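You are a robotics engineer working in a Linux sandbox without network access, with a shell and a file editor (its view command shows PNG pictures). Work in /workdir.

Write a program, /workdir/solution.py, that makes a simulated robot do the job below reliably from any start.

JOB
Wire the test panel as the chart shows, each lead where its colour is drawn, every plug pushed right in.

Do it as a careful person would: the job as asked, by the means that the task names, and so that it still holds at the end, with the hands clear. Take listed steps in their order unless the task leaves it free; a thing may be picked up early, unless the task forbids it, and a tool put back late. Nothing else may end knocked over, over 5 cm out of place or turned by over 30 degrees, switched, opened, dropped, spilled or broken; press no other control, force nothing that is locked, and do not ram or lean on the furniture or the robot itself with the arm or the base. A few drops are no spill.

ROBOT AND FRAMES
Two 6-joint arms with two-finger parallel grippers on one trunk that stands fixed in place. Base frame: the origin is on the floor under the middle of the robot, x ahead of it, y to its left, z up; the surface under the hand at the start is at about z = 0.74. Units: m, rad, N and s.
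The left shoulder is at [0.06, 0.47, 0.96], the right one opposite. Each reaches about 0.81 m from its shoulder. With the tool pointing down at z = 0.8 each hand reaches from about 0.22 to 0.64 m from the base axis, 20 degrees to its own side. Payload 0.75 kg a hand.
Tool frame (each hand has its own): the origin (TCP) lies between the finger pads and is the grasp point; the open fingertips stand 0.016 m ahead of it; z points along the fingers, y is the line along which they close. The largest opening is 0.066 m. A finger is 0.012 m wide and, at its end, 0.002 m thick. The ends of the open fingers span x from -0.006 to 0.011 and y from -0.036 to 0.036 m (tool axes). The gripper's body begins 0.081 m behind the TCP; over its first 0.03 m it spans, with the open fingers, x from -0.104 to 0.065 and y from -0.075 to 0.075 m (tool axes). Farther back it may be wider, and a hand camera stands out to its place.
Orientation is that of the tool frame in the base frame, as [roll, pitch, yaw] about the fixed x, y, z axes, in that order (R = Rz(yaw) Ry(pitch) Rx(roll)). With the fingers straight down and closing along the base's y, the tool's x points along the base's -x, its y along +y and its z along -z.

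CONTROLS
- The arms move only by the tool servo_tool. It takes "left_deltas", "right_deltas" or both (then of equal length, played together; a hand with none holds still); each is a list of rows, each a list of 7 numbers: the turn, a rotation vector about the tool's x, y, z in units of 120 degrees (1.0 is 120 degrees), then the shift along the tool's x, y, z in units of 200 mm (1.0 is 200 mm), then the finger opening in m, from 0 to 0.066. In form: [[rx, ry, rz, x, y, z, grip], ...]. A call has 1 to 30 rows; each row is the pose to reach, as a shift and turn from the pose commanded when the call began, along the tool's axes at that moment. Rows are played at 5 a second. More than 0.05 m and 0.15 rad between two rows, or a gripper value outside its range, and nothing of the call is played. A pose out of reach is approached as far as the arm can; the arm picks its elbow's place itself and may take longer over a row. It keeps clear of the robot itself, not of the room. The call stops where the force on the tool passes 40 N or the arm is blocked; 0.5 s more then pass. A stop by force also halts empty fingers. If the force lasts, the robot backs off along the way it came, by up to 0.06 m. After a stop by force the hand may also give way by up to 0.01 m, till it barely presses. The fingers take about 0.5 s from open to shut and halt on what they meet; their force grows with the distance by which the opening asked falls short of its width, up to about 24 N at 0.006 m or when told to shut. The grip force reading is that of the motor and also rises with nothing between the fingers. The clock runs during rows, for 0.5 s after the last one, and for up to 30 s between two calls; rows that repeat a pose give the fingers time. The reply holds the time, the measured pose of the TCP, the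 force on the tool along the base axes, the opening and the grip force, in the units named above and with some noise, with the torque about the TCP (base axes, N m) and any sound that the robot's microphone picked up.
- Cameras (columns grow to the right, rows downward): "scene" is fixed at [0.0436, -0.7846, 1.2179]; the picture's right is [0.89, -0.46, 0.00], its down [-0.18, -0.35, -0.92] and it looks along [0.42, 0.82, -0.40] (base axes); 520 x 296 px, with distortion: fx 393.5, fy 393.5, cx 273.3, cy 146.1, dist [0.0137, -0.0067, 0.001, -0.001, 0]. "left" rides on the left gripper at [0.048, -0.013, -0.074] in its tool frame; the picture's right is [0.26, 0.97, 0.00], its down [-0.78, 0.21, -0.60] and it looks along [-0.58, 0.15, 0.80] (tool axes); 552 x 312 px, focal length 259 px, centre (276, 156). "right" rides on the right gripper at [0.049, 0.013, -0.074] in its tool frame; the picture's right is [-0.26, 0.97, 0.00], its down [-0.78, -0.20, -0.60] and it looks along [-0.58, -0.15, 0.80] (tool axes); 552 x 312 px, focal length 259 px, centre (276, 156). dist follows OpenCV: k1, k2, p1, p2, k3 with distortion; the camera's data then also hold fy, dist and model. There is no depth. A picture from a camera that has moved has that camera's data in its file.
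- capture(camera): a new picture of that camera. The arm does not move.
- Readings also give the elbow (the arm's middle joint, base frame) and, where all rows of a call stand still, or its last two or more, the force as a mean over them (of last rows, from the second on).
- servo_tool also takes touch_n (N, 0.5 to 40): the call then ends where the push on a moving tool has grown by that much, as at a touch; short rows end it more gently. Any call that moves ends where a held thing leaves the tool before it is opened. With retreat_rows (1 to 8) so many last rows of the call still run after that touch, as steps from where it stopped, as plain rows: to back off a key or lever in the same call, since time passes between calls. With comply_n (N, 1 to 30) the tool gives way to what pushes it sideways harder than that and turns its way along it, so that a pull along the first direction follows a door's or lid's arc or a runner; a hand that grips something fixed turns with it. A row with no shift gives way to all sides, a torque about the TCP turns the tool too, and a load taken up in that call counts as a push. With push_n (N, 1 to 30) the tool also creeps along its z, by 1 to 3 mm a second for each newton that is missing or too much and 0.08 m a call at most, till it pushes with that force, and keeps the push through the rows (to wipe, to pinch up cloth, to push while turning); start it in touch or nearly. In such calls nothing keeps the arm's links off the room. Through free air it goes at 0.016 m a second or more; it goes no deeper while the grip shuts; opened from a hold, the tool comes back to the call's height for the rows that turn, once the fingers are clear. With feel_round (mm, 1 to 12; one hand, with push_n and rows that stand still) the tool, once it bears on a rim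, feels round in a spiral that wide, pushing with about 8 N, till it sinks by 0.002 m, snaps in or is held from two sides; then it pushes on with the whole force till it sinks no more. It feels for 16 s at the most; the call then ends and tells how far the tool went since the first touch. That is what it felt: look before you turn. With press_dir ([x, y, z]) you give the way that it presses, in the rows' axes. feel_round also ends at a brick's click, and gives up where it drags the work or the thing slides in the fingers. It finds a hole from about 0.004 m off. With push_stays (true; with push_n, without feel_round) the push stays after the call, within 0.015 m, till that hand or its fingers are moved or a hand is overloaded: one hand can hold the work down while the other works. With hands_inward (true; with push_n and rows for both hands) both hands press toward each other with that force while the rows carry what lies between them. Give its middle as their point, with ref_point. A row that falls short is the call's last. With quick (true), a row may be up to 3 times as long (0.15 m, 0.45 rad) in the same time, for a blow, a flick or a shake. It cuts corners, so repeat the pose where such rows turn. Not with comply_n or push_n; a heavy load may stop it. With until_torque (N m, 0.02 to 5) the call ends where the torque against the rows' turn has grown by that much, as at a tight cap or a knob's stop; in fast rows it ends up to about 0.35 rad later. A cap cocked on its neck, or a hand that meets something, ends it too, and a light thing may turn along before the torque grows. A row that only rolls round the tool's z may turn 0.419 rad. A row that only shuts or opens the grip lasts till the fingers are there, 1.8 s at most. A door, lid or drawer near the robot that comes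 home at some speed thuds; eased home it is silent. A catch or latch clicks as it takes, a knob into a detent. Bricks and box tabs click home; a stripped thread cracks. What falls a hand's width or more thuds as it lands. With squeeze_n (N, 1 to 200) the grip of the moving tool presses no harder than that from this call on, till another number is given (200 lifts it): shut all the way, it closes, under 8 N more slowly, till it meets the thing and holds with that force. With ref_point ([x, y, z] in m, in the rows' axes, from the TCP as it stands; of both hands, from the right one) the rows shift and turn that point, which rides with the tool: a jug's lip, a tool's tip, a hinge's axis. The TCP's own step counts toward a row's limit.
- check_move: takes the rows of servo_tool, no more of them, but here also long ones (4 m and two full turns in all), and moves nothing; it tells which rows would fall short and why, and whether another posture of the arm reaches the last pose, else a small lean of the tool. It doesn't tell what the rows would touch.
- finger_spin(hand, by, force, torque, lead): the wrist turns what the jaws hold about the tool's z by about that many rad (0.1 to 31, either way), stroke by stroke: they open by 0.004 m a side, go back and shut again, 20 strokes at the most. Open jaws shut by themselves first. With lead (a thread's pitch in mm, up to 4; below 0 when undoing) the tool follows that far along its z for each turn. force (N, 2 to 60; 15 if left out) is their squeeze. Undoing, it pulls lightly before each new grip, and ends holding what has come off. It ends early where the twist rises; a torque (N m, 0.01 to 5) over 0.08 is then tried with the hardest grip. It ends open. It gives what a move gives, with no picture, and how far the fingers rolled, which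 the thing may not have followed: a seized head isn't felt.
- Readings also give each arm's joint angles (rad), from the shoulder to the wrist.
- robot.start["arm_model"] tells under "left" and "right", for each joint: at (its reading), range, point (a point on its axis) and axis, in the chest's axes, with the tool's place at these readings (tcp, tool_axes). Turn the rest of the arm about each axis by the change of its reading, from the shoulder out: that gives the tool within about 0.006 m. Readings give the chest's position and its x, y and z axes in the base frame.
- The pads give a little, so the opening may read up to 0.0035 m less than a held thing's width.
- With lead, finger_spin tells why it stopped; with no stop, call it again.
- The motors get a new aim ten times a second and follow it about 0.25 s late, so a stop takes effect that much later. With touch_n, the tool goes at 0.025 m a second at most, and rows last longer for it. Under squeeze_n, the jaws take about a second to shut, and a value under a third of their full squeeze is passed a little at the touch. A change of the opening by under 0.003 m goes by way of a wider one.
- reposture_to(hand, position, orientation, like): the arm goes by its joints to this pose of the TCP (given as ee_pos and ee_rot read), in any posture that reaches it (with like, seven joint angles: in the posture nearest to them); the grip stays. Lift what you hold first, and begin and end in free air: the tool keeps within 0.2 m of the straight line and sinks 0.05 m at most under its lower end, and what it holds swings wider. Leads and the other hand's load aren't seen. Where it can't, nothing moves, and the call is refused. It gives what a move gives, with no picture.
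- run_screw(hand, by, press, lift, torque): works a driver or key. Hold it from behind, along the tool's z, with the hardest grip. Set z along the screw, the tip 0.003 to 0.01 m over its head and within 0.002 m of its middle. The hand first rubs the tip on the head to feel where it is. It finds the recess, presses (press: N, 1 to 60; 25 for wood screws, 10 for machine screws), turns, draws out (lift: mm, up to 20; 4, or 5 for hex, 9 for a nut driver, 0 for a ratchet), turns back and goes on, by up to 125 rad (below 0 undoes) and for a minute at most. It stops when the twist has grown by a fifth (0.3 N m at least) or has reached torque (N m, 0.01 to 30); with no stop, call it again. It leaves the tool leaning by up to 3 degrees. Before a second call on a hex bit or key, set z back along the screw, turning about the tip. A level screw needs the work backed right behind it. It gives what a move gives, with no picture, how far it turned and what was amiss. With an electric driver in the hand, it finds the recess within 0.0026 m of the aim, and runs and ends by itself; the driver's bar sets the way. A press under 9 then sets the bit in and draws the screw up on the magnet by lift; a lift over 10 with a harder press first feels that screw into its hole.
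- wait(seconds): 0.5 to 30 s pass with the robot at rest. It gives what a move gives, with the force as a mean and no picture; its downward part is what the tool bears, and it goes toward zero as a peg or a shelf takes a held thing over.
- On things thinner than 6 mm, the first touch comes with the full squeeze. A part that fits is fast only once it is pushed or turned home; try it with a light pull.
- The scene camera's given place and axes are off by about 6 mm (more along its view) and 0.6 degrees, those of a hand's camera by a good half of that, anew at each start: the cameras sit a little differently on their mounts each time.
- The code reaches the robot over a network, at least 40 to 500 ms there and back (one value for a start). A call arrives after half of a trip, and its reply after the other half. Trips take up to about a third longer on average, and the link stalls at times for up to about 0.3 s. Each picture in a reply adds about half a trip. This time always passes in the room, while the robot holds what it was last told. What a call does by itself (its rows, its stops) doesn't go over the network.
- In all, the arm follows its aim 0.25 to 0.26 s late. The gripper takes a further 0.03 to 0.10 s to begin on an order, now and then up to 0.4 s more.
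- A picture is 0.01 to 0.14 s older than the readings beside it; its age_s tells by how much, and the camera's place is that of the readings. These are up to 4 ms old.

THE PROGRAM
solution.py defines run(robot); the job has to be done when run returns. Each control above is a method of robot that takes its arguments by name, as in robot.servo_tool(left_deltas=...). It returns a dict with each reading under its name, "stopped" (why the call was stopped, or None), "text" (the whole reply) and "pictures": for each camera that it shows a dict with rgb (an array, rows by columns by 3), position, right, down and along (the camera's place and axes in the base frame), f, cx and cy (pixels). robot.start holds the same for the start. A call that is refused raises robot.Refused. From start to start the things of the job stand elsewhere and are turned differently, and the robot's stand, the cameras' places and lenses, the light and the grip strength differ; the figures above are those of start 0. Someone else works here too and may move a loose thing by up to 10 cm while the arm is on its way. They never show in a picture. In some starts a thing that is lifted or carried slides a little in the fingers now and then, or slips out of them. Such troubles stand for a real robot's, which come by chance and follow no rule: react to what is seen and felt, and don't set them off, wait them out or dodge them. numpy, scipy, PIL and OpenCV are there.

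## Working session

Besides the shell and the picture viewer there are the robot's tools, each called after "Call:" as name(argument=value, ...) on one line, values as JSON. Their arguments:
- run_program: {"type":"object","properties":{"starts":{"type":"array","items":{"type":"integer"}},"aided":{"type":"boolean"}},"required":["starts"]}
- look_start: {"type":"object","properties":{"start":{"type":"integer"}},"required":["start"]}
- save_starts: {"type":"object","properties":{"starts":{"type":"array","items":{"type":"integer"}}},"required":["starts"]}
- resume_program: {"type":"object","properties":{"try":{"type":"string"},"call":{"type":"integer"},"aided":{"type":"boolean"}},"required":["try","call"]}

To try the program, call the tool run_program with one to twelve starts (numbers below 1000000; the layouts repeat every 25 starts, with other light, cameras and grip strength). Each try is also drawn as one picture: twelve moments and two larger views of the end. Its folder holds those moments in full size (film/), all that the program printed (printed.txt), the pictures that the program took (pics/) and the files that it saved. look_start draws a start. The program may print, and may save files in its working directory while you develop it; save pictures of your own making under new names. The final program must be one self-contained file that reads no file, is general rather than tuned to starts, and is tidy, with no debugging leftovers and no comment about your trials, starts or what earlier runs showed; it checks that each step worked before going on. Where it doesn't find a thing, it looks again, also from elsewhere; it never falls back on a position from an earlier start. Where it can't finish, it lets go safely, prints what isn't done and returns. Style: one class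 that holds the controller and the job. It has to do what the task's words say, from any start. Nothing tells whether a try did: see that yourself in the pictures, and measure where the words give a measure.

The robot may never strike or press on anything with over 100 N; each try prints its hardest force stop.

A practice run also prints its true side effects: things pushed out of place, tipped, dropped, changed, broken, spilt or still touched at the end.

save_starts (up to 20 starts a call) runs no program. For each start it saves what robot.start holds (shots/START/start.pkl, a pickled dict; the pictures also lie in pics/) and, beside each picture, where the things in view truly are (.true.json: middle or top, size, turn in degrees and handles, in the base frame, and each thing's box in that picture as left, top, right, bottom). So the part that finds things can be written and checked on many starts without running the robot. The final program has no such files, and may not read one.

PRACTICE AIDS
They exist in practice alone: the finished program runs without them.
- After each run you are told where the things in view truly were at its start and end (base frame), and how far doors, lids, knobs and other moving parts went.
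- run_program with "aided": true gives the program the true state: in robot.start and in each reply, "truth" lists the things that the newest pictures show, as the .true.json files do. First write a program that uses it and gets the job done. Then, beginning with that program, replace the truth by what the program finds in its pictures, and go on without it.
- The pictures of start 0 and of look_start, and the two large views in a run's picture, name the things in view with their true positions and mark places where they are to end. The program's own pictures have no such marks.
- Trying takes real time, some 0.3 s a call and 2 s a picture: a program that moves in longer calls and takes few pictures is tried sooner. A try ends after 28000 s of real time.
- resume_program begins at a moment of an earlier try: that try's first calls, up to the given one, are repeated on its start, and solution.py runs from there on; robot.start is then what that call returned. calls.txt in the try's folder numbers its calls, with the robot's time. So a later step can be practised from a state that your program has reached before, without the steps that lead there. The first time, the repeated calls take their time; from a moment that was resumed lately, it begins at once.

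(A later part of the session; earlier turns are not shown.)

```bash
cd /workdir; ls; wc -l wiring.py; sed -n 1,420p wiring.py
```

```text
dev
dry.py
ed.py
hs.py
hw.py
lg.py
mk.py
mont.py
off.py
pics
plot.py
runs
shots
solution.py
start0
t.py
t2.py
tr.py
v
wiring.py
2064 wiring.py
"""Wires the test panel as its chart shows, using the two hand cameras."""
from itertools import islice, product
from types import SimpleNamespace

import cv2
import numpy as np
from scipy.optimize import least_squares
from scipy.spatial import cKDTree
from scipy.spatial.transform import Rotation

HANDS = ("left", "right")
UP = np.array([0.0, 0.0, 1.0])
JOINTS = [0, 1, 3, 4, 5, 6]
OPEN = 0.066
EASY = np.array([0, 0, 0, 0, 1, 0])

# The panel, in its own frame: x away from its front, y to the left, z = 0 on its face.
SOCKETS = np.array([[0.056 * row, 0.038 * k, 0.0]
                    for row, ks in ((1, (3, 2, 0.5, -0.5, -2, -3)),
                                    (0, (3, 2, 1, 0, -1, -2, -3)),
                                    (-1, (3, 2, 0, -2, -3))) for k in ks])
RING = 0.0075
FACE = np.array([0.088, 0.142])
PANEL_HEIGHT = 0.042
TEXEL = 0.0005
# The space kept free for the chart behind the panel: its front at the face's level, half width, top.
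CHART = (0.135, 0.19, 0.19)

# A plug, by the distance from the tip of its pin.
PIN, BARREL, PLUG = 0.0155, 0.042, 0.052
RADIUS = 0.0059
MIDDLE = (PIN + BARREL) / 2
# Points of its outline: distance from the tip, radius, angle round the axis, end (or 0), weight.
OUTLINE = np.array(
    [[s, r, side * np.pi / 2, 0, weight] for side in (-1, 1) for s, r, weight in
     [(s, RADIUS, 1.0) for s in np.linspace(PIN + 0.002, BARREL - 0.002, 8)]
     + [(s, 0.0018, 0.4) for s in (0.005, 0.009, 0.013)]
     + [(BARREL + 0.01 * s, 0.0039 - 0.0012 * s, 0.6) for s in (0.25, 0.55, 0.85)]]
    + [[s, RADIUS - 0.0002, angle, end, 1.0] for s, end in ((PIN, -1), (BARREL, 1))
       for angle in (-1.05, -0.85, -0.65, 0.65, 0.85, 1.05)]
    + [[PIN, RADIUS - 0.0002, angle, -1, 0.7] for angle in (-0.45, 0.45)]
    + [[0.0, 0.0004, angle, -1, 1.0] for angle in (-0.3, 0.3)])

# The outline of an open finger's end in the tool frame.
FINGER = np.array([[0.016, 0.0504, -0.02], [0.0091, 0.0332, 0.016],
                   [-0.0008, 0.0329, 0.0155], [-0.0133, 0.0362, -0.02]])

# The hand's parts, each from one cross-section to another: x from, x to, y from, y to, z.
FINGER_PARTS = [((-0.001, 0.009, 0, 0.002, 0.016), (-0.025, 0.027, 0.003, 0.021, -0.045)),
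                ((-0.025, 0.025, 0.004, 0.022, -0.056), (-0.02, 0.02, 0.006, 0.026, -0.08))]
BODY_PARTS = [((-0.023, 0.023, -0.075, 0.075, -0.081), (-0.023, 0.023, -0.075, 0.075, -0.103)),
              ((-0.03, 0.03, -0.025, 0.025, -0.12), (-0.03, 0.03, -0.03, 0.03, -0.22)),
              ((-0.098, -0.055, -0.026, 0.026, -0.095), (-0.105, -0.06, -0.026, 0.026, -0.125)),
              ((0.047, 0.062, -0.022, 0.022, -0.073), (0.05, 0.065, -0.022, 0.022, -0.092))]
# The place between the pads where a barrel is held, and the openings used round a plug.
PINCH = np.array([0.004, 0.0, 0.0098])
AROUND, CLEAR = 0.03, 0.022
# How far from a plug the hand first stops to look at it.
APPROACH = 0.045
# The angle in degrees between plug and fingers at which a straight cable grazes the gripper's motor.
GRAZING = 44
# The range of that angle in which a plug can be put into a socket.
USABLE = (20, 63)
# The height over the panel's face at which the hands clear the cables.
ABOVE = 0.15
# The cost of a way that is barred.
BARRED = 20
# How far apart the rear ends of a lead's plugs may be held.
SPAN = 0.22

# How far each joint's command leads its reading: at rest, and more or less while it turns.
LEAD = np.array([0.0, -0.006, 0.0, -0.002, -0.002, 0.0, 0.002, 0.0125, 0.007, 0.004, 0.004, 0.002])
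LEAD_SPREAD = np.array([0.001, 0.004, 0.003, 0.006, 0.004, 0.006, 0.001, 0.003, 0.002, 0.002, 0.002, 0.001])
# How far each joint gives way under a torque, in rad per N m.
SOFTNESS = np.array([0.006, 0.0065, 0.004, 0.008, 0.008, 0.008])
# Spread of the joint offsets, the wrist's flex and the camera's mount.
CALIBRATION = np.array([0.025, 0.008, 0.008, 0.06, 0.05, 0.05, 0.012, 0.015, 0.003]
                       + [0.004] * 3 + [0.005] * 3)


def unit(v):
    return v / np.linalg.norm(v, axis=-1, keepdims=True)


def turn(vector):
    return cv2.Rodrigues(np.asarray(vector, float))[0]


def turn_of(matrix):
    return Rotation.from_matrix(matrix).as_rotvec()


def about_z(a):
    c, s = np.cos(a), np.sin(a)
    return np.array([[c, -s, 0], [s, c, 0], [0, 0, 1]])


def about_y(a):
    c, s = np.cos(a), np.sin(a)
    return np.array([[c, 0, s], [0, 1, 0], [-s, 0, c]])


def leaning(azimuth, tilt, camera_up=False):
    """Tool axes with the fingers tilted from straight down toward an azimuth (degrees)."""
    axes = about_z(np.radians(azimuth)) @ about_y(np.pi - np.radians(tilt))
    return axes @ about_z(np.pi) if camera_up else axes


def sample(image, uv):
    """Bilinear samples of an image at an array of pixel places."""
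    flat = np.asarray(uv, np.float32).reshape(-1, 2)
    count = len(flat)
    flat = np.pad(flat, ((0, -count % 256), (0, 0))).reshape(-1, 256, 2)
    out = cv2.remap(image, flat, None, cv2.INTER_LINEAR, borderMode=cv2.BORDER_REPLICATE)
    return out.reshape((-1,) + image.shape[2:])[:count].reshape(uv.shape[:-1] + image.shape[2:])


def skin(parts):
    """Points about a centimetre apart on the surface of parts of the hand."""
    points = []
    for first, last in np.array(parts):
        levels = int(abs(last[4] - first[4]) / 0.011) + 2
        for level, (x0, x1, y0, y1, z) in enumerate(np.linspace(first, last, levels)):
            xs, ys = (np.linspace(a, b, int((b - a) / 0.012) + 2) for a, b in ((x0, x1), (y0, y1)))
            points += [(x, y, z) for x in xs for y in ys
                       if level == 0 or x in (xs[0], xs[-1]) or y in (ys[0], ys[-1])]
    return np.array(points)


class Trouble(Exception):
    """A step did not work out."""


class Wiring:
    def __init__(self, robot):
        self.robot = robot
        self.reply = robot.start
        self.arms = {hand: self.describe_arm(hand) for hand in HANDS}
        self.panel = None
        self.chart = None
        self.texture = None
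        self.marks = None
        self.leads = []
        self.seated = {}
        self.snaps = 0
        self.random = np.random.default_rng(0)
        self.skins = skin(FINGER_PARTS), skin(BODY_PARTS)

    def mark(self, name):
        """Hook for development."""

    def note(self, *words, **things):
        """Hook for development."""

    # ------------------------------------------------------------------ arm model

    def describe_arm(self, hand):
        start = self.robot.start
        model = start["arm_model"][hand]
        points = np.array(model["point"])
        upper = points[3] - points[1]
        arm = SimpleNamespace(
            name=hand, side=-model["axis"][0][2], limits=np.array(model["range"])[JOINTS].T,
            shoulder=points[1] + np.round(start["chest position"], 3),
            upper=np.linalg.norm(upper), fore=np.linalg.norm(points[5] - points[3]),
            hand=np.linalg.norm(model["tcp"] - points[5]),
            bend=np.arctan2(np.cross(UP, upper) @ model["axis"][1], upper[2]) - model["at"][1],
            calibration=np.zeros(len(CALIBRATION)), spread=np.diag(CALIBRATION ** 2),
            lead=LEAD.copy(), lead_spread=np.diag(LEAD_SPREAD ** 2), drift=np.zeros(6), grip=OPEN,
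            white=np.ones(3, np.float32), held=None, colour=None)
        position, axes = self.reading(arm)
        picture = start["pictures"][hand]
        arm.mount = (axes.T @ (picture["position"] - position), axes.T @ self.camera_axes(picture))
        arm.q = np.array(model["at"])[JOINTS]
        arm.command = (position, axes)
        return arm

    def reading(self, arm):
        return (np.array(self.reply[arm.name + "_ee_pos"]),
                Rotation.from_euler("xyz", self.reply[arm.name + "_ee_rot"]).as_matrix())

    @staticmethod
    def camera_axes(picture):
        u, _, v = np.linalg.svd(np.array([picture[k] for k in ("right", "down", "along")]).T)
        return u @ v

    @staticmethod
    def links(arm, q):
        """Elbow, wrist and TCP, and the axes of the forearm, the wrist and the tool."""
        waist = about_z(-arm.side * q[0])
        fore = waist @ about_y(q[1] + q[2])
        wrist = fore @ about_z(-arm.side * q[3])
        tool = wrist @ about_y(q[4]) @ about_z(-arm.side * q[5])
        elbow = arm.shoulder + arm.upper * (waist @ about_y(q[1] + arm.bend))[:, 2]
        centre = elbow + arm.fore * fore[:, 2]
        return elbow, centre, centre + arm.hand * tool[:, 2], fore, wrist, tool

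    def forward(self, arm, q):
        links = self.links(arm, q)
        return links[2], links[5]

    @staticmethod
    def inverse(arm, position, axes):
        """The joint angles of both wrist postures for a pose; none if it is too far."""
        reach = position - arm.hand * axes[:, 2] - arm.shoulder
        cosine = (reach @ reach - arm.upper ** 2 - arm.fore ** 2) / (2 * arm.upper * arm.fore)
        if abs(cosine) > 1:
            return []
        fold = np.arccos(cosine)
        waist = np.arctan2(reach[1], reach[0])
        lift = (np.arctan2(np.hypot(reach[0], reach[1]), reach[2])
                - np.arctan2(arm.fore * np.sin(fold), arm.upper + arm.fore * cosine))
        w = (about_z(waist) @ about_y(lift + fold)).T @ axes
        return [np.array([-arm.side * waist, lift - arm.bend, fold + arm.bend,
                          -arm.side * np.arctan2(f * w[1, 2], f * w[0, 2]),
                          f * np.arccos(np.clip(w[2, 2], -1, 1)),
                          -arm.side * np.arctan2(f * w[2, 1], -f * w[2, 0])]) for f in (1, -1)]

    def joint_error(self, arm, q, calibration):
        """True minus read joint angles: offsets, and the wrist's flex under the hand's weight."""
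        _, _, _, fore, wrist, tool = self.links(arm, q)
        torque = np.cross(0.08 * tool[:, 2] - 0.01 * tool[:, 0], -8.3 * UP)
        load = np.array([-arm.side * fore[:, 2], wrist[:, 1], -arm.side * tool[:, 2]]) @ torque
        return calibration[:6] + np.r_[0, 0, 0, calibration[6:9] * load]

    def tool_at(self, arm, q, calibration=None):
        calibration = arm.calibration if calibration is None else calibration
        return self.forward(arm, q + self.joint_error(arm, q, calibration))

    @staticmethod
    def camera_mount(arm, calibration=None):
        calibration = arm.calibration if calibration is None else calibration
        return arm.mount[0] + calibration[9:12], turn(calibration[12:]) @ arm.mount[1]

    def camera_at(self, arm, q, calibration=None):
        position, axes = self.tool_at(arm, q, calibration)
        offset, mounting = self.camera_mount(arm, calibration)
        return position + axes @ offset, axes @ mounting

    def tool(self, arm):
        """Where the tool truly is, as far as the model and the last picture tell."""
        position, axes = self.tool_at(arm, arm.q)
        return position + arm.drift[:3], turn(arm.drift[3:]) @ axes

    def postures(self, arm, position, axes, margin=0.1):
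        """Joint readings at which the tool truly has this pose."""
        found = []
        for true in self.inverse(arm, position - arm.drift[:3], turn(-arm.drift[3:]) @ axes):
            q = true - self.joint_error(arm, true, arm.calibration)
            q = true - self.joint_error(arm, q, arm.calibration)
            if (q > arm.limits[0] + margin).all() and (q < arm.limits[1] - margin).all() \
                    and q[2] > 0.45:
                found.append(q)
        return found

    def posture(self, arm, position, axes, near=None, margin=0.03):
        near = arm.q if near is None else near
        found = self.postures(arm, position, axes, margin)
        if not found:
            raise Trouble(f"the {arm.name} arm cannot reach {np.round(position, 3)}")
        return min(found, key=lambda q: np.abs(q - near).sum())

    # --------------------------------------------------------------------- motion

    def call(self, name, **arguments):
        try:
            reply = getattr(self.robot, name)(**arguments)
        except self.robot.Refused as refusal:
            raise Trouble(f"the robot refused a step: {refusal}") from refusal
        self.snaps += "snap" in str(reply.get("heard"))
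        if name != "capture":
            self.reply = reply
            for arm in self.arms.values():
                coarse = np.array(reply[arm.name + "_joint angles"])[JOINTS]
                arm.q = self.joints_of(arm, *self.reading(arm), coarse)
        return reply

    def joints_of(self, arm, position, axes, near, within=0.1):
        found = [q for q in self.inverse(arm, position, axes) if np.abs(q - near).max() < within]
        return found[0] if found else near

    def other(self, arm):
        return next(other for other in self.arms.values() if other is not arm)

    def play(self, poses, **options):
        """Commands lists of poses, given by hand, in one call."""
        arms = [self.arms[hand] for hand in poses]
        for arm in arms:
            position, axes = arm.command
            options[arm.name + "_deltas"] = [
                [float(v) for v in np.r_[turn_of(axes.T @ r) / np.radians(120),
                                         axes.T @ (p - position) / 0.2, arm.grip]]
                for p, r in poses[arm.name]]
        reply = self.call("servo_tool", **options)
        for arm in arms:
            arm.command = poses[arm.name][-1]
        if reply["stopped"]:
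            for arm in self.arms.values():
                arm.command = self.reading(arm)
            raise Trouble("an arm was stopped")
        if any("out of reach" in key for key in reply):
            for arm in arms:
                self.settle(arm)
            raise Trouble("an arm did not get to its goal")

    def settle(self, arm):
        """Commands an arm afresh to stay where it is, after a call that ended part way."""
        position, axes = arm.command = self.forward(arm, arm.q + arm.lead[:6])
        self.call("reposture_to", hand=arm.name, position=position.tolist(), like=self.reply[arm.name + "_joint angles"],
                  orientation=Rotation.from_matrix(axes).as_euler("xyz").tolist())

    def aims(self, arm, path, push):
        """Joint commands that lead a path by the friction and by a push downward, and the last senses."""
        sense, moved_to, aims = np.zeros(6), arm.q, [self.joints_of(arm, *arm.command, arm.q, 1.0)]
        for q in path:
            moving = np.abs(q - moved_to) > 8e-4
            sense, moved_to = np.where(moving, np.sign(q - moved_to), sense), np.where(moving, q, moved_to)
            aims.append(q + arm.lead[:6] + sense * arm.lead[6:])
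            if push:
                aims[-1] -= push * SOFTNESS * self.jacobian(arm, q, PINCH)[2]
        return np.array(aims), sense

    def rows_needed(self, arm, first, last, speed):
        for count in range(1, 200):
            part = [self.forward(arm, q) for q in np.linspace(first, last, count + 1)]
            if all(np.linalg.norm(a[0] - b[0]) < min(0.045, speed / 5 + 0.012)
                   and np.trace(a[1].T @ b[1]) > 1 + 2 * np.cos(0.14) for a, b in zip(part, part[1:])):
                break
        return count

    def follow(self, paths, speed=0.2, hold=0, push=None):
        """Moves through equally many joint readings for each hand given, and learns from free moves."""
        arms = [self.arms[hand] for hand in paths]
        starts = [arm.q for arm in arms]
        aims, senses = zip(*(self.aims(arm, paths[arm.name], push) for arm in arms))
        rows = []
        for first, last in zip(np.stack(aims, axis=1), np.stack(aims, axis=1)[1:]):
            count = max(self.rows_needed(arm, a, b, speed) for arm, a, b in zip(arms, first, last))
            rows += list(np.linspace(first, last, count + 1)[1:])
        rows += [rows[-1]] * hold
        for part in np.array_split(rows, (len(rows) + 27) // 28):
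            self.play({arm.name: [self.forward(arm, q) for q in part[:, k]] for k, arm in enumerate(arms)})
        if push is None:
            for arm, aim, sense, start in zip(arms, aims, senses, starts):
                self.learn_lead(arm, aim[-1] - arm.q, sense, np.abs(arm.q - start))

    def jacobian(self, arm, q, point=np.zeros(3)):
        """How a point of the tool shifts and the tool turns with each joint."""
        position, axes = self.forward(arm, q)
        poses = [self.forward(arm, q + change) for change in 1e-5 * np.eye(6)]
        return np.array([np.r_[p - position + (r - axes) @ point, turn_of(r @ axes.T)] for p, r in poses]).T / 1e-5

    def learn_lead(self, arm, lead, sense, way):
        """Updates how far the commands must lead the joints from where a free move ended."""
        arm.lead_spread[:6, :6] += np.diag(LEAD_SPREAD[:6] ** 2) * min(0.01 + way.max(), 0.5)
        inverse = np.linalg.pinv(self.jacobian(arm, arm.q), 0.01)
        noise = inverse @ np.diag([0.0003] * 3 + [0.004] * 3) ** 2 @ inverse.T
        noise += np.diag(np.where((sense != 0) & (way > 0.0015), 0.001 + min(0.02 * way.max(), 0.004), 0.02) ** 2)
        model = np.c_[np.eye(6), np.diag(sense)]
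        gain = arm.lead_spread @ model.T @ np.linalg.inv(model @ arm.lead_spread @ model.T + noise)
        arm.lead = arm.lead + gain @ np.clip(lead - model @ arm.lead, -0.02, 0.02)
        arm.lead_spread = arm.lead_spread - gain @ model @ arm.lead_spread

    def line(self, arm, position, axes=None, speed=0.12, **options):
        """Moves the tool along a straight line."""
        here, now = self.tool(arm)
        twist = turn_of(now.T @ (now if axes is None else axes))
        count = int(max(np.linalg.norm(position - here) * 5 / speed,
                        np.linalg.norm(twist) / 0.1)) + 1
        path = [arm.q]
        for share in np.arange(1, count + 1) / count:
            path.append(self.posture(arm, here + share * (position - here),
                                     now @ turn(share * twist), path[-1]))
        self.follow({arm.name: path[1:]}, speed, **options)

    def swing(self, arm, q):
        """Moves by the joints, easing out at the end."""
        arm.drift = np.zeros(6)
        ease = min(0.5, 0.04 / max(np.abs(q - arm.q).max(), 1e-6))
        self.follow({arm.name: [q + (arm.q - q) * ease, q]})

    def set_grip(self, arm, opening, **options):
        arm.grip = opening
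        self.play({arm.name: [arm.command]}, **options)
        return self.reply[arm.name + "_width"]

    # -------------------------------------------------------------------- cameras

    def look(self, arm):
        """Takes a picture, placed as well as the arm's model and the panel in it allow."""
        picture = self.call("capture", camera=arm.name)["pictures"][arm.name]
        axes = self.camera_axes(picture) @ arm.mount[1].T
        arm.q = self.joints_of(arm, picture["position"] - axes @ arm.mount[0], axes, arm.q)
        rgb = np.ascontiguousarray(picture["rgb"], dtype=np.float32)
        view = SimpleNamespace(arm=arm, q=arm.q, rgb=rgb, grey=rgb.mean(axis=2), f=picture["f"],
                               centre=np.array([picture["cx"], picture["cy"]]) - 0.5, fixed=False,
                               opening=self.reply[arm.name + "_width"], misfit=None)
        view.smooth = cv2.GaussianBlur(rgb, (0, 0), 0.7)
        view.fingers = self.finger_mask(view).astype(np.float32)
        view.position, view.axes = self.camera_at(arm, arm.q)
        if self.texture is not None and (self.fix_on_panel(view) or self.follow_panel(view)
                                         or self.fix_by_few(view)):
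            offset, mounting = self.camera_mount(arm)
            axes, model = view.axes @ mounting.T, self.tool_at(arm, arm.q)
            arm.drift = np.r_[view.position - axes @ offset - model[0], turn_of(axes @ model[1].T)]
            view.fixed = True
        return view

    @staticmethod
    def project(view, points, shift=None):
        position, axes = view.position, view.axes
        if shift is not None:
            position, axes = position + shift[:3], turn(shift[3:]) @ axes
        local = (points - position) @ axes
        return local[..., :2] / np.maximum(local[..., 2:], 1e-3) * view.f + view.centre

    @staticmethod
    def rays(view, uv):
        flat = (np.asarray(uv, float) - view.centre) / view.f
        return np.concatenate([flat, np.ones_like(flat[..., :1])], axis=-1) @ view.axes.T
```

```bash
cd /workdir; sed -n 420,860p wiring.py
```

```text
        return np.concatenate([flat, np.ones_like(flat[..., :1])], axis=-1) @ view.axes.T

    def on_level(self, view, uv, height):
        """Where the rays of pixels meet a level plane, and their depths there."""
        rays = self.rays(view, uv)
        depth = (height - view.position[2]) / np.minimum(rays[..., 2], -1e-3)
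        return view.position + rays * depth[..., None], depth

    @staticmethod
    def inside(view, uv, margin=0):
        return ((uv >= margin) & (uv <= np.array(view.grey.shape[::-1]) - 1 - margin)).all(axis=-1)

    def hand_view(self, view):
        """The same picture with its camera placed in the tool frame."""
        local = SimpleNamespace(**vars(view))
        local.position, local.axes = self.camera_mount(view.arm)
        return local

    def finger_mask(self, view):
        """The pixels that the fingers may cover."""
        mask = np.zeros(view.grey.shape, np.uint8)
        local = self.hand_view(view)
        body = np.array([[0.011, 0.0, 0.018], [-0.003, 0.0, 0.018], [0.018, 0.019, -0.02],
                         [-0.016, 0.0, -0.02], [0.018, 0.0, -0.02], [-0.022, 0.0, -0.05]])
        base = np.array([[x, y, z] for x in (-0.02, 0.021) for y, z in
                         ((0.0, -0.03), (0.024, -0.028), (0.04, -0.04), (0.04, -0.06), (0.0, -0.06))])
        for side in (-1, 1):
            for part in (body, base):
                uv = self.project(local, (part + [0, view.opening / 2, 0]) * [1, side, 1])
                cv2.fillConvexPoly(mask, cv2.convexHull(np.round(uv).astype(np.int32)), 1)
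        return mask > 0

    # ---------------------------------------------------------------------- panel

    def on_panel(self, points, panel=None):
        panel = self.panel if panel is None else panel
        return points @ about_z(panel[3]).T + panel[:3]

    def floor(self, point):
        """The height of the panel's face or of the mat under a point."""
        local = (point - self.panel[:3]) @ about_z(self.panel[3])
        return self.panel[2] - (0 if (np.abs(local[:2]) < FACE).all() else PANEL_HEIGHT)

    def find_rings(self, view):
        """Centres and long diameters of dark ellipses on a light ground."""
        grey = cv2.resize(view.grey, None, fx=2, fy=2, interpolation=cv2.INTER_CUBIC)
        shade = grey / (cv2.morphologyEx(grey, cv2.MORPH_CLOSE, np.ones((75, 75), np.uint8)) + 5)
        rings = []
        for level in (0.6, 0.45, 0.75):
            outlines, tree = cv2.findContours((shade < level).astype(np.uint8),
                                              cv2.RETR_CCOMP, cv2.CHAIN_APPROX_NONE)
            for outline, links in zip(outlines, tree[0] if outlines else []):
                if links[3] >= 0 or len(outline) < 24:
                    continue
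                (u, v), (short, long), _ = cv2.fitEllipse(outline)
                ring = np.array([u / 2 - 0.25, v / 2 - 0.25, long / 2])
                if 6 < short and long < min(100, 3.5 * short) \
                        and abs(cv2.contourArea(outline) / (np.pi * short * long / 4) - 1) < 0.035 \
                        and all(np.linalg.norm(ring[:2] - other[:2]) > 3 for other in rings):
                    rings.append(ring)
        return np.array(rings).reshape(-1, 3)

    @staticmethod
    def match_layout(flat, pixels, slack, tolerance):
        """Matches spots to the sockets: their numbers, their pixels and the mapping, or None.

        flat holds the spots as complex numbers, roughly to the panel's scale and turn.
        """
        layout = SOCKETS @ [1, 1j, 0]
        pairs = np.array([(a, b) for a in range(len(layout)) for b in range(len(layout))
                          if 0 < abs(layout[a] - layout[b]) < 0.08])
        guesses = {}
        for i, j in zip(*np.triu_indices(len(flat), 1)):
            factor = (flat[j] - flat[i]) / (layout[pairs[:, 1]] - layout[pairs[:, 0]])
            likely = (np.abs(np.log(np.abs(factor))) < slack) & (np.abs(np.angle(factor)) < 0.9)
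            for k, a in zip(factor[likely], pairs[likely, 0]):
                gaps = np.abs((flat[i] + k * (layout - layout[a]))[:, None] - flat)
                hits = np.where(gaps.min(axis=1) < 0.011 * abs(k))[0]
                if len(hits) >= 6:
                    guesses[tuple(hits), tuple(gaps.argmin(axis=1)[hits])] = len(hits)
        fits = []
        for numbers, which in sorted(guesses, key=guesses.get)[-40:]:
            mapping = cv2.findHomography(SOCKETS[list(numbers), :2], pixels[list(which)])[0]
            if mapping is not None:
                uv = cv2.perspectiveTransform(SOCKETS[None, :, :2], mapping)[0]
                gaps = np.linalg.norm(uv[:, None] - pixels, axis=2)
                hits = np.where(gaps.min(axis=1) < tolerance)[0]
                if len(set(gaps.argmin(axis=1)[hits])) == len(hits):
                    fits.append((hits, pixels[gaps.argmin(axis=1)[hits]], uv))
        fits.sort(key=lambda fit: -len(fit[0]))
        if not fits or len(fits[0][0]) < 7:
            return None
        numbers, places, uv = fits[0]
        if any(len(other[0]) == len(numbers) and np.abs(other[2] - uv)[numbers].max() > 10
               for other in fits[1:]):
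            return None
        return fits[0]

    def match_rings(self, view):
        """Tells which sockets a picture shows: their numbers and their pixels."""
        rings = self.find_rings(view)
        rays = self.rays(view, rings[:, :2])
        level = view.position[2] + rays[:, 2] * 2 * RING * view.f / rings[:, 2]
        pixels = rings[(rays[:, 2] < -0.2) & (np.abs(level - 0.8) < 0.09), :2]
        match = self.match_layout(self.on_level(view, pixels, 0.8)[0] @ [1, 1j, 0], pixels, 0.3, 1.5)
        return match and match[:2]

    def finger_outline(self, views):
        """Pixels on the edges of the open fingers' ends, each with the edge that it lies on."""
        light = np.percentile([view.grey for view in views], 80, axis=0).astype(np.float32)
        light = cv2.GaussianBlur(np.minimum(light, 170), (0, 0), 0.7)
        local = self.hand_view(views[0])
        edges = [(FINGER[a] * [1, side, 1], FINGER[a + 1] * [1, side, 1], side)
                 for side in (-1, 1) for a in range(3)]
        shares = (np.linspace(0.45, 0.92, 8), np.linspace(0.25, 0.75, 5), np.linspace(0.08, 0.55, 8))
        points = np.array([a + s * (b - a) for k, (a, b, _) in enumerate(edges) for s in shares[k % 3]])
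        along = np.array([self.project(local, b) - self.project(local, a)
                          for k, (a, b, _) in enumerate(edges) for _ in shares[k % 3]])
        normals = unit(along[:, ::-1] * [1, -1]) * -np.sign(points[:, 1:2])
        grid = np.arange(-0.012, 0.0121, 0.001)
        shifts = np.array(np.meshgrid(grid, grid[6:-6], grid)).reshape(3, -1).T
        uv = self.project(local, points - shifts[:, None])
        contrast = (sample(light, uv + 2 * normals) - sample(light, uv - 2 * normals)).mean(axis=1)
        uv = uv[contrast.argmax()]
        steps = np.arange(-5, 5.01, 0.25)
        slope = np.gradient(sample(light, uv[:, None] + steps[:, None] * normals[:, None]), axis=1)
        weights = np.maximum(slope - 0.5 * slope.max(axis=1, keepdims=True), 0) + 1e-9
        places = uv + normals * (weights @ steps / weights.sum(axis=1))[:, None]
        return points, normals, places

    def calibrate(self, views):
        """Fits the panel's place and both arms' errors to the sockets and fingers seen."""
        outlines = {hand: self.finger_outline([v for v in views if v.arm.name == hand])
                    for hand in HANDS}
        size = len(CALIBRATION)

        def residuals(x):
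            out = []
            for k, hand in enumerate(HANDS):
                arm, calibration = self.arms[hand], x[4 + k * size:4 + (k + 1) * size]
                for view in views:
                    if view.arm is arm and view.rings:
                        view.position, view.axes = self.camera_at(arm, view.q, calibration)
                        uv = self.project(view, self.on_panel(SOCKETS[view.rings[0]], x[:4]))
                        out.append((uv - view.rings[1]).ravel() * 3 / np.sqrt(len(uv)))
                points, normals, places = outlines[hand]
                local = self.hand_view(next(v for v in views if v.arm is arm))
                local.position, local.axes = self.camera_mount(arm, calibration)
                out.append(((self.project(local, points) - places) * normals).sum(axis=1) * 0.7)
                out.append(calibration / CALIBRATION)
            return np.concatenate(out)

        fit = least_squares(residuals, np.r_[self.panel, np.zeros(2 * size)], loss="soft_l1",
                            x_scale=np.r_[[0.01] * 4, CALIBRATION, CALIBRATION], max_nfev=30)
        self.panel = fit.x[:4]
        for k, hand in enumerate(HANDS):
            part = slice(4 + k * size, 4 + (k + 1) * size)
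            self.arms[hand].calibration = fit.x[part].copy()
            self.arms[hand].spread = 4 * np.linalg.inv(fit.jac[:, part].T @ fit.jac[:, part])
        self.note("calibrated", self.panel, np.sqrt(np.mean(fit.fun ** 2)), np.abs(fit.fun).max())
        for view in views:
            view.position, view.axes = self.camera_at(view.arm, view.q)
            if view.rings:
                self.place_view(view, self.on_panel(SOCKETS[view.rings[0]]), view.rings[1],
                                np.diag([0.002] * 3 + [0.01] * 3) ** 2)

    def place_view(self, view, points, uv, spread, start=None):
        """Shifts a picture's camera so that known points fall on their pixels."""
        shift, prior = np.zeros(6) if start is None else start, np.linalg.inv(spread)
        for softness in (4.0, 2.0, 1.0, 0.5, 0.4, 0.4):
            base = self.project(view, points, shift)
            jacobian = np.stack([(self.project(view, points, shift + d) - base).ravel() / 1e-5
                                 for d in np.eye(6) * 1e-5], axis=1)
            gaps = np.linalg.norm(uv - base, axis=1)
            weights = np.repeat(1 / (1 + (gaps / softness) ** 2) ** 2, 2) / (0.6 * softness) ** 2
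            information = jacobian.T * weights @ jacobian + prior
            shift += np.linalg.solve(information,
                                     jacobian.T * weights @ (uv - base).ravel() - prior @ shift)
        view.position, view.axes = view.position + shift[:3], turn(shift[3:]) @ view.axes
        return shift, np.linalg.inv(information), gaps < 0.9

    def face_points(self):
        x, y = np.meshgrid(*(np.arange(-half, half, TEXEL) for half in FACE), indexing="ij")
        return np.stack([x, y, np.zeros_like(x)], axis=-1)

    def learn_texture(self, views):
        """Joins the pictures to a flat map of the panel's print, and picks marks on it."""
        points = self.on_panel(self.face_points())
        layers, weights = [], []
        for view in views:
            uv = self.project(view, points)
            flat = sample(view.grey, uv)
            free = cv2.erode((self.inside(view, uv) & (sample(
                self.finger_mask(view).astype(np.float32), uv) == 0)).astype(np.uint8), np.ones((9, 9)))
            paper = cv2.GaussianBlur(cv2.morphologyEx(flat, cv2.MORPH_CLOSE, np.ones((41, 41))), (0, 0), 6)
            layers.append(flat / (paper + 1))
            sight = view.position - points
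            weights.append(free * (sight[..., 2] / np.linalg.norm(sight, axis=2) ** 3) ** 2)
        layers, weights = np.array(layers), np.array(weights)
        order = layers.argsort(axis=0)
        share = np.take_along_axis(weights, order, 0).cumsum(axis=0)
        median = np.take_along_axis(np.take_along_axis(layers, order, 0),
                                    (share >= share[-1] / 2).argmax(axis=0)[None], 0)
        weights = weights * np.exp(-((layers - median) / 0.25) ** 2)
        total = weights.sum(axis=0)
        self.texture = np.where(total > 0, (layers * weights).sum(axis=0) / (total + 1e-12),
                                1).astype(np.float32)
        usable = cv2.erode((total > 0).astype(np.uint8), np.ones((37, 37)), borderValue=0)
        for socket in SOCKETS:
            cv2.circle(usable, tuple(int(v) for v in ((socket[:2] + FACE) / TEXEL)[::-1]), 24, 0, -1)
        corners = cv2.goodFeaturesToTrack(cv2.GaussianBlur(self.texture, (0, 0), 1.5), 70, 0.04, 20,
                                          mask=usable, blockSize=17)[:, 0, ::-1]
        self.marks = np.vstack([SOCKETS, np.c_[corners * TEXEL - FACE, np.zeros(len(corners))]])

    def match_marks(self, view, reach):
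        """Finds the panel's marks within some pixels of where they are expected."""
        height, width = view.grey.shape
        corners = np.array([[0, 0], [0.05, 0], [0.05, 0.05], [0, 0.05]])
        centre = np.clip(((self.on_level(view, [width / 2, height / 8], self.panel[2])[0]
                           - self.panel[:3]) @ about_z(self.panel[3]))[:2], -FACE, FACE)
        local = (self.on_panel(np.c_[corners + centre, np.zeros(4)]) - view.position) @ view.axes
        plane = np.c_[(local[1] - local[0]) / 0.05, (local[3] - local[0]) / 0.05, local[0]]
        plane = plane @ [[0, TEXEL, -FACE[0] - centre[0]], [TEXEL, 0, -FACE[1] - centre[1]], [0, 0, 1]]
        lens = np.array([[3 * view.f, 0, 3 * view.centre[0] + 1], [0, 3 * view.f, 3 * view.centre[1] + 1],
                         [0, 0, 1]])
        drawn = cv2.warpPerspective(self.texture, lens @ plane, (3 * width, 3 * height), borderValue=1)
        drawn = cv2.GaussianBlur(cv2.resize(drawn, (width, height), interpolation=cv2.INTER_AREA), (0, 0), 0.8)
        grey = cv2.GaussianBlur(view.grey, (0, 0), 0.6)
        covered = self.finger_mask(view)
        points, places = [], []
        for number, point in enumerate(self.on_panel(self.marks)):
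            sight = view.position - point
            depth = -sight @ view.axes[:, 2]
            if number in self.seated or depth < 0.04 or sight[2] < 0.2 * np.linalg.norm(sight):
                continue
            uv = self.project(view, point)
            box = self.project(view, point + 0.009 * np.array([[1, 0, 0], [0, 1, 0], [0.7, 0.7, 0], [0.7, -0.7, 0]]))
            a, b = np.clip(np.abs(box - uv).max(axis=0), 5, 26).astype(int)
            u, v = np.round(uv).astype(int)
            if not (a < u < width - a - 1 and b < v < height - b - 1) \
                    or covered[v - b:v + b + 1, u - a:u + a + 1].mean() > 0.1:
                continue
            left, top = max(u - a - reach, 0), max(v - b - reach, 0)
            score = cv2.matchTemplate(grey[top:v + b + reach + 1, left:u + a + reach + 1],
                                      drawn[v - b:v + b + 1, u - a:u + a + 1], cv2.TM_CCOEFF_NORMED)
            _, best, _, (i, j) = cv2.minMaxLoc(score)
            if best > 0.72 and 0 < i < score.shape[1] - 1 and 0 < j < score.shape[0] - 1:
                patch = score[j - 1:j + 2, i - 1:i + 2]
                slope = np.array([patch[1, 2] - patch[1, 0], patch[2, 1] - patch[0, 1]]) / 2
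                cross = (patch[2, 2] + patch[0, 0] - patch[0, 2] - patch[2, 0]) / 4
                bend = np.array([[patch[1, 2] + patch[1, 0] - 2 * best, cross],
                                 [cross, patch[2, 1] + patch[0, 1] - 2 * best]]) - 1e-4 * np.eye(2)
                fine = np.clip(-np.linalg.solve(bend, slope), -1, 1)
                points.append(point)
                places.append(uv + [left + i + a - u, top + j + b - v] + fine)
        return np.array(points).reshape(-1, 3), np.array(places).reshape(-1, 2)

    def fix_on_panel(self, view):
        """Places a picture by the panel's print, and lets the arm's model learn from it."""
        arm = view.arm
        guess = (view.position, view.axes)
        columns = []
        for change in np.diag(CALIBRATION * 1e-3):
            position, axes = self.camera_at(arm, view.q, arm.calibration + change)
            columns.append(np.r_[position - guess[0], turn_of(axes @ guess[1].T)] / change.max())
        jacobian = np.array(columns).T
        spread = jacobian @ arm.spread @ jacobian.T + np.diag([0.0015] * 3 + [0.007] * 3) ** 2
        points, uv = next(filter(None, (self.agreeing_marks(view, reach, 4 * spread) for reach in (14, 32))), ([], []))
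        start = np.r_[view.position - guess[0], turn_of(view.axes @ guess[1].T)]
        view.position, view.axes = guess
        if not len(points):
            return False
        shift, remaining, good = self.place_view(view, points, uv, spread, start)
        if good.sum() < max(3, 0.6 * len(good)):
            view.position, view.axes = guess
            return False
        gain = arm.spread @ jacobian.T @ np.linalg.inv(spread)
        trust = min(1, 12 / (shift @ np.linalg.solve(spread, shift)))
        arm.calibration = arm.calibration + 0.5 * trust * gain @ shift
        arm.spread = arm.spread - 0.3 * trust * gain @ (spread - remaining) @ gain.T
        self.note("fix", arm.name, good.sum(), len(points), 1000 * shift[:3], np.degrees(shift[3:]),
                  np.sqrt(np.mean((self.project(view, points) - uv) ** 2)))
        return True

    def agreeing_marks(self, view, reach, spread):
        """Turns a picture's camera onto the marks found within a reach; gives those that agree, or None."""
        guess = (view.position, view.axes)
        points, uv = self.match_marks(view, reach)
        gaps = uv - self.project(view, points)
        votes = np.linalg.norm(gaps[:, None] - gaps, axis=2) < 4
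        if len(points) >= 4 and votes.sum(axis=1).max() >= 4:
            agreed = votes[votes.sum(axis=1).argmax()]
            ray = unit(self.rays(view, uv[agreed])).mean(axis=0)
            view.axes = turn(np.cross(ray, unit(points[agreed] - view.position).mean(axis=0))) @ view.axes
            self.place_view(view, points, uv, spread)
            points, uv = self.match_marks(view, 4)
            if len(points) >= 4:
                self.place_view(view, points, uv, spread)
                good = np.linalg.norm(self.project(view, points) - uv, axis=1) < 1.2
                if good.sum() >= max(4, 0.55 * len(good)):
                    return points[good], uv[good]
        view.position, view.axes = guess
        return None

    def fix_by_few(self, view):
        """Places a picture as the last one was, corrected by whatever marks it shows."""
        position, axes = self.tool(view.arm)
        offset, mounting = self.camera_mount(view.arm)
        view.position, view.axes = guess = position + axes @ offset, axes @ mounting
        points, uv = self.match_marks(view, 9)
        if len(points) >= 2:
            good = self.place_view(view, points, uv, np.diag([0.001] * 3 + [0.004] * 3) ** 2)[2]
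            self.note("few", view.arm.name, good.sum(), len(good), 1000 * (view.position - guess[0]))
            if good.sum() >= max(2, 0.6 * len(good)):
                return True
        view.position, view.axes = guess
        return False

    def follow_panel(self, view):
        """Searches a picture for the panel, if it should show it well; tells if it has found it moved."""
        marks = self.on_panel(self.marks)
        if (~self.hidden(view, marks + 0.001 * UP) & (unit(view.position - marks)[:, 2] > 0.3)).sum() < 12:
            return False
        cell, old, guess = 4 * TEXEL, self.panel, (view.position, view.axes)
        x, y = np.meshgrid(*(np.arange(-half - 0.14, half + 0.14, cell / 2) for half in FACE), indexing="ij")
        points = self.on_panel(np.stack([x, y, 0 * x], axis=-1))
        seen = ~self.hidden(view, points + 0.001 * UP) & (unit(view.position - points)[..., 2] > 0.25)
        flat = sample(view.grey, self.project(view, points))
        flat /= cv2.morphologyEx(flat, cv2.MORPH_CLOSE, np.ones((21, 21))) + 20

        def detail(image, scale):
            image = cv2.resize(image, None, fx=scale, fy=scale, interpolation=cv2.INTER_AREA)
            return cv2.GaussianBlur(image, (0, 0), 1) - cv2.GaussianBlur(image, (0, 0), 4)

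        flat = detail(flat, 0.5) * cv2.erode(cv2.resize(seen.astype(np.float32), None, fx=0.5, fy=0.5), np.ones((5, 5)))
        pattern, guesses = np.pad(detail(self.texture, 0.25), 20), []
        for yaw in range(-30, 31, 2):
            spin = cv2.getRotationMatrix2D((np.array(pattern.shape[::-1]) - 1) / 2, yaw, 1)
            score = cv2.matchTemplate(flat, cv2.warpAffine(pattern, spin, pattern.shape[::-1]), cv2.TM_CCORR)
            shift = (np.unravel_index(score.argmax(), score.shape) - (np.array(score.shape) - 1) / 2) * cell
            guesses.append((score.max(), np.r_[self.on_panel(np.r_[shift, 0]), old[3] + np.radians(yaw)]))
        found = []
        for _, self.panel in sorted(guesses, key=lambda guess: -guess[0])[:3]:
            match = self.agreeing_marks(view, 14, np.diag([0.004] * 3 + [0.03] * 3) ** 2)
            view.position, view.axes = guess
            if match and len(match[0]) >= 9:
                found.append(((match[0] - self.panel[:3]) @ about_z(self.panel[3]), match[1]))
        self.panel = old
        if found:
            local, uv = max(found, key=lambda match: len(match[0]))
            self.panel = old + np.insert(least_squares(lambda x: (self.project(
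                view, self.on_panel(local, old + np.insert(x, 2, 0))) - uv).ravel(), np.zeros(3)).x, 2, 0)
            self.note("PANEL MOVED", self.panel - old, len(uv))
            if self.fix_on_panel(view):
                return True
        self.panel = old
        return False

    def park(self, arm):
        q = self.posture(arm, np.array([0.3, 0.38 * arm.side, 1.0]), leaning(0, 0), EASY)
        if self.texture is None:
            self.swing(arm, q)
        else:
            self.travel({arm.name: q})

    def look_from(self, arm, position, axes):
        """Takes a picture from a pose, or from the nearest one toward the shoulder in reach."""
        inward = unit((arm.shoulder - position) * [1, 1, 0])
        while not self.postures(arm, position, axes) and position @ inward < arm.shoulder @ inward:
            position = position + 0.01 * inward
        self.swing(arm, self.posture(arm, position, axes, EASY))
        return self.look(arm)

    def survey(self):
        """Finds the panel, calibrates both arms on it and maps its print."""
        views = []

        def glance(arm, position, axes):
            view = self.look_from(arm, position, axes)
            view.rings = self.match_rings(view)
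            views.append(view)
            self.note("glance", arm.name, view.rings and view.rings[0])
            return view

        left, right = self.arms["left"], self.arms["right"]
        self.park(right)
        for x, y in ((0.36, 0.05), (0.40, 0.12), (0.32, -0.03), (0.30, 0.15), (0.26, 0.05)):
            view = glance(left, np.array([x, y, 0.98]), leaning(-45, 0))
            if view.rings:
                break
        else:
            raise Trouble("the panel was not found")
        numbers, uv = view.rings
        self.panel = least_squares(
            lambda x: (self.project(view, self.on_panel(SOCKETS[numbers], x)) - uv).ravel(),
            np.r_[self.on_level(view, uv, 0.8)[0].mean(axis=0), 0]).x
        for arm in (left, right):
            for azimuth, tilt, up, offset in ((10, 15, False, (-0.12, 0.02, 0.14)),
                                              (45, 5, False, (-0.06, 0.07, 0.14)),
                                              (75, 15, False, (-0.02, 0.12, 0.13)),
                                              (100, 20, True, (-0.01, 0.0, 0.16)),
                                              (90, 45, True, (0.01, 0.07, 0.15))):
                glance(arm, self.panel[:3] + np.array(offset) * [1, arm.side, 1],
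                       leaning(-arm.side * azimuth, tilt, up))
            self.park(arm)
        self.calibrate(views)
        self.chart = self.panel
        self.learn_white(views)
        self.learn_texture([view for view in views if view.rings])
        return views

    # ---------------------------------------------------------------------- chart

    def learn_white(self, views):
        """Takes each camera's colour cast from the panel's white face."""
        points = self.on_panel(self.face_points()[::8, ::8])
        for arm in self.arms.values():
            pixels = []
            for view in views:
                if view.arm is arm:
                    uv = self.project(view, points)
                    pixels.append(sample(view.rgb, uv)[self.inside(view, uv)])
            pixels = np.vstack(pixels)
            pixels = pixels[(pixels.min(axis=1) > 130) & (pixels.max(axis=1) < 245)]
            arm.white = np.median(pixels / pixels.mean(axis=1, keepdims=True), axis=0).astype(np.float32)

    def chart_dots(self, view):
        """The colours drawn on the chart's sockets, for those that a picture shows."""
        tint = view.smooth / view.arm.white
        strong = (np.ptp(tint, axis=2) > 0.2 * tint.max(axis=2) + 10).astype(np.uint8)
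        strong = cv2.morphologyEx(strong, cv2.MORPH_OPEN, cv2.getStructuringElement(cv2.MORPH_ELLIPSE, (7, 7)))
        _, _, stats, pixels = cv2.connectedComponentsWithStats(strong)
        pixels = pixels[(stats[:, 2:4].max(axis=1) < 26) & (stats[:, 4] > 0.6 * stats[:, 2] * stats[:, 3])]
        board = about_z(self.panel[3]) @ about_y(-1.1)
        rays = self.rays(view, pixels) @ board
        behind = (self.on_panel(np.array([FACE[0] + 0.05, 0, 0])) - view.position) @ board[:, 2]
        ahead = rays[:, 2] < -0.3
        flat = (rays[ahead] * behind / rays[ahead, 2:]) @ [1, 1j, 0]
        match = self.match_layout(flat, pixels[ahead], 0.7, 2.0)
        if not match or len(match[0]) < 9:
            return {}
```

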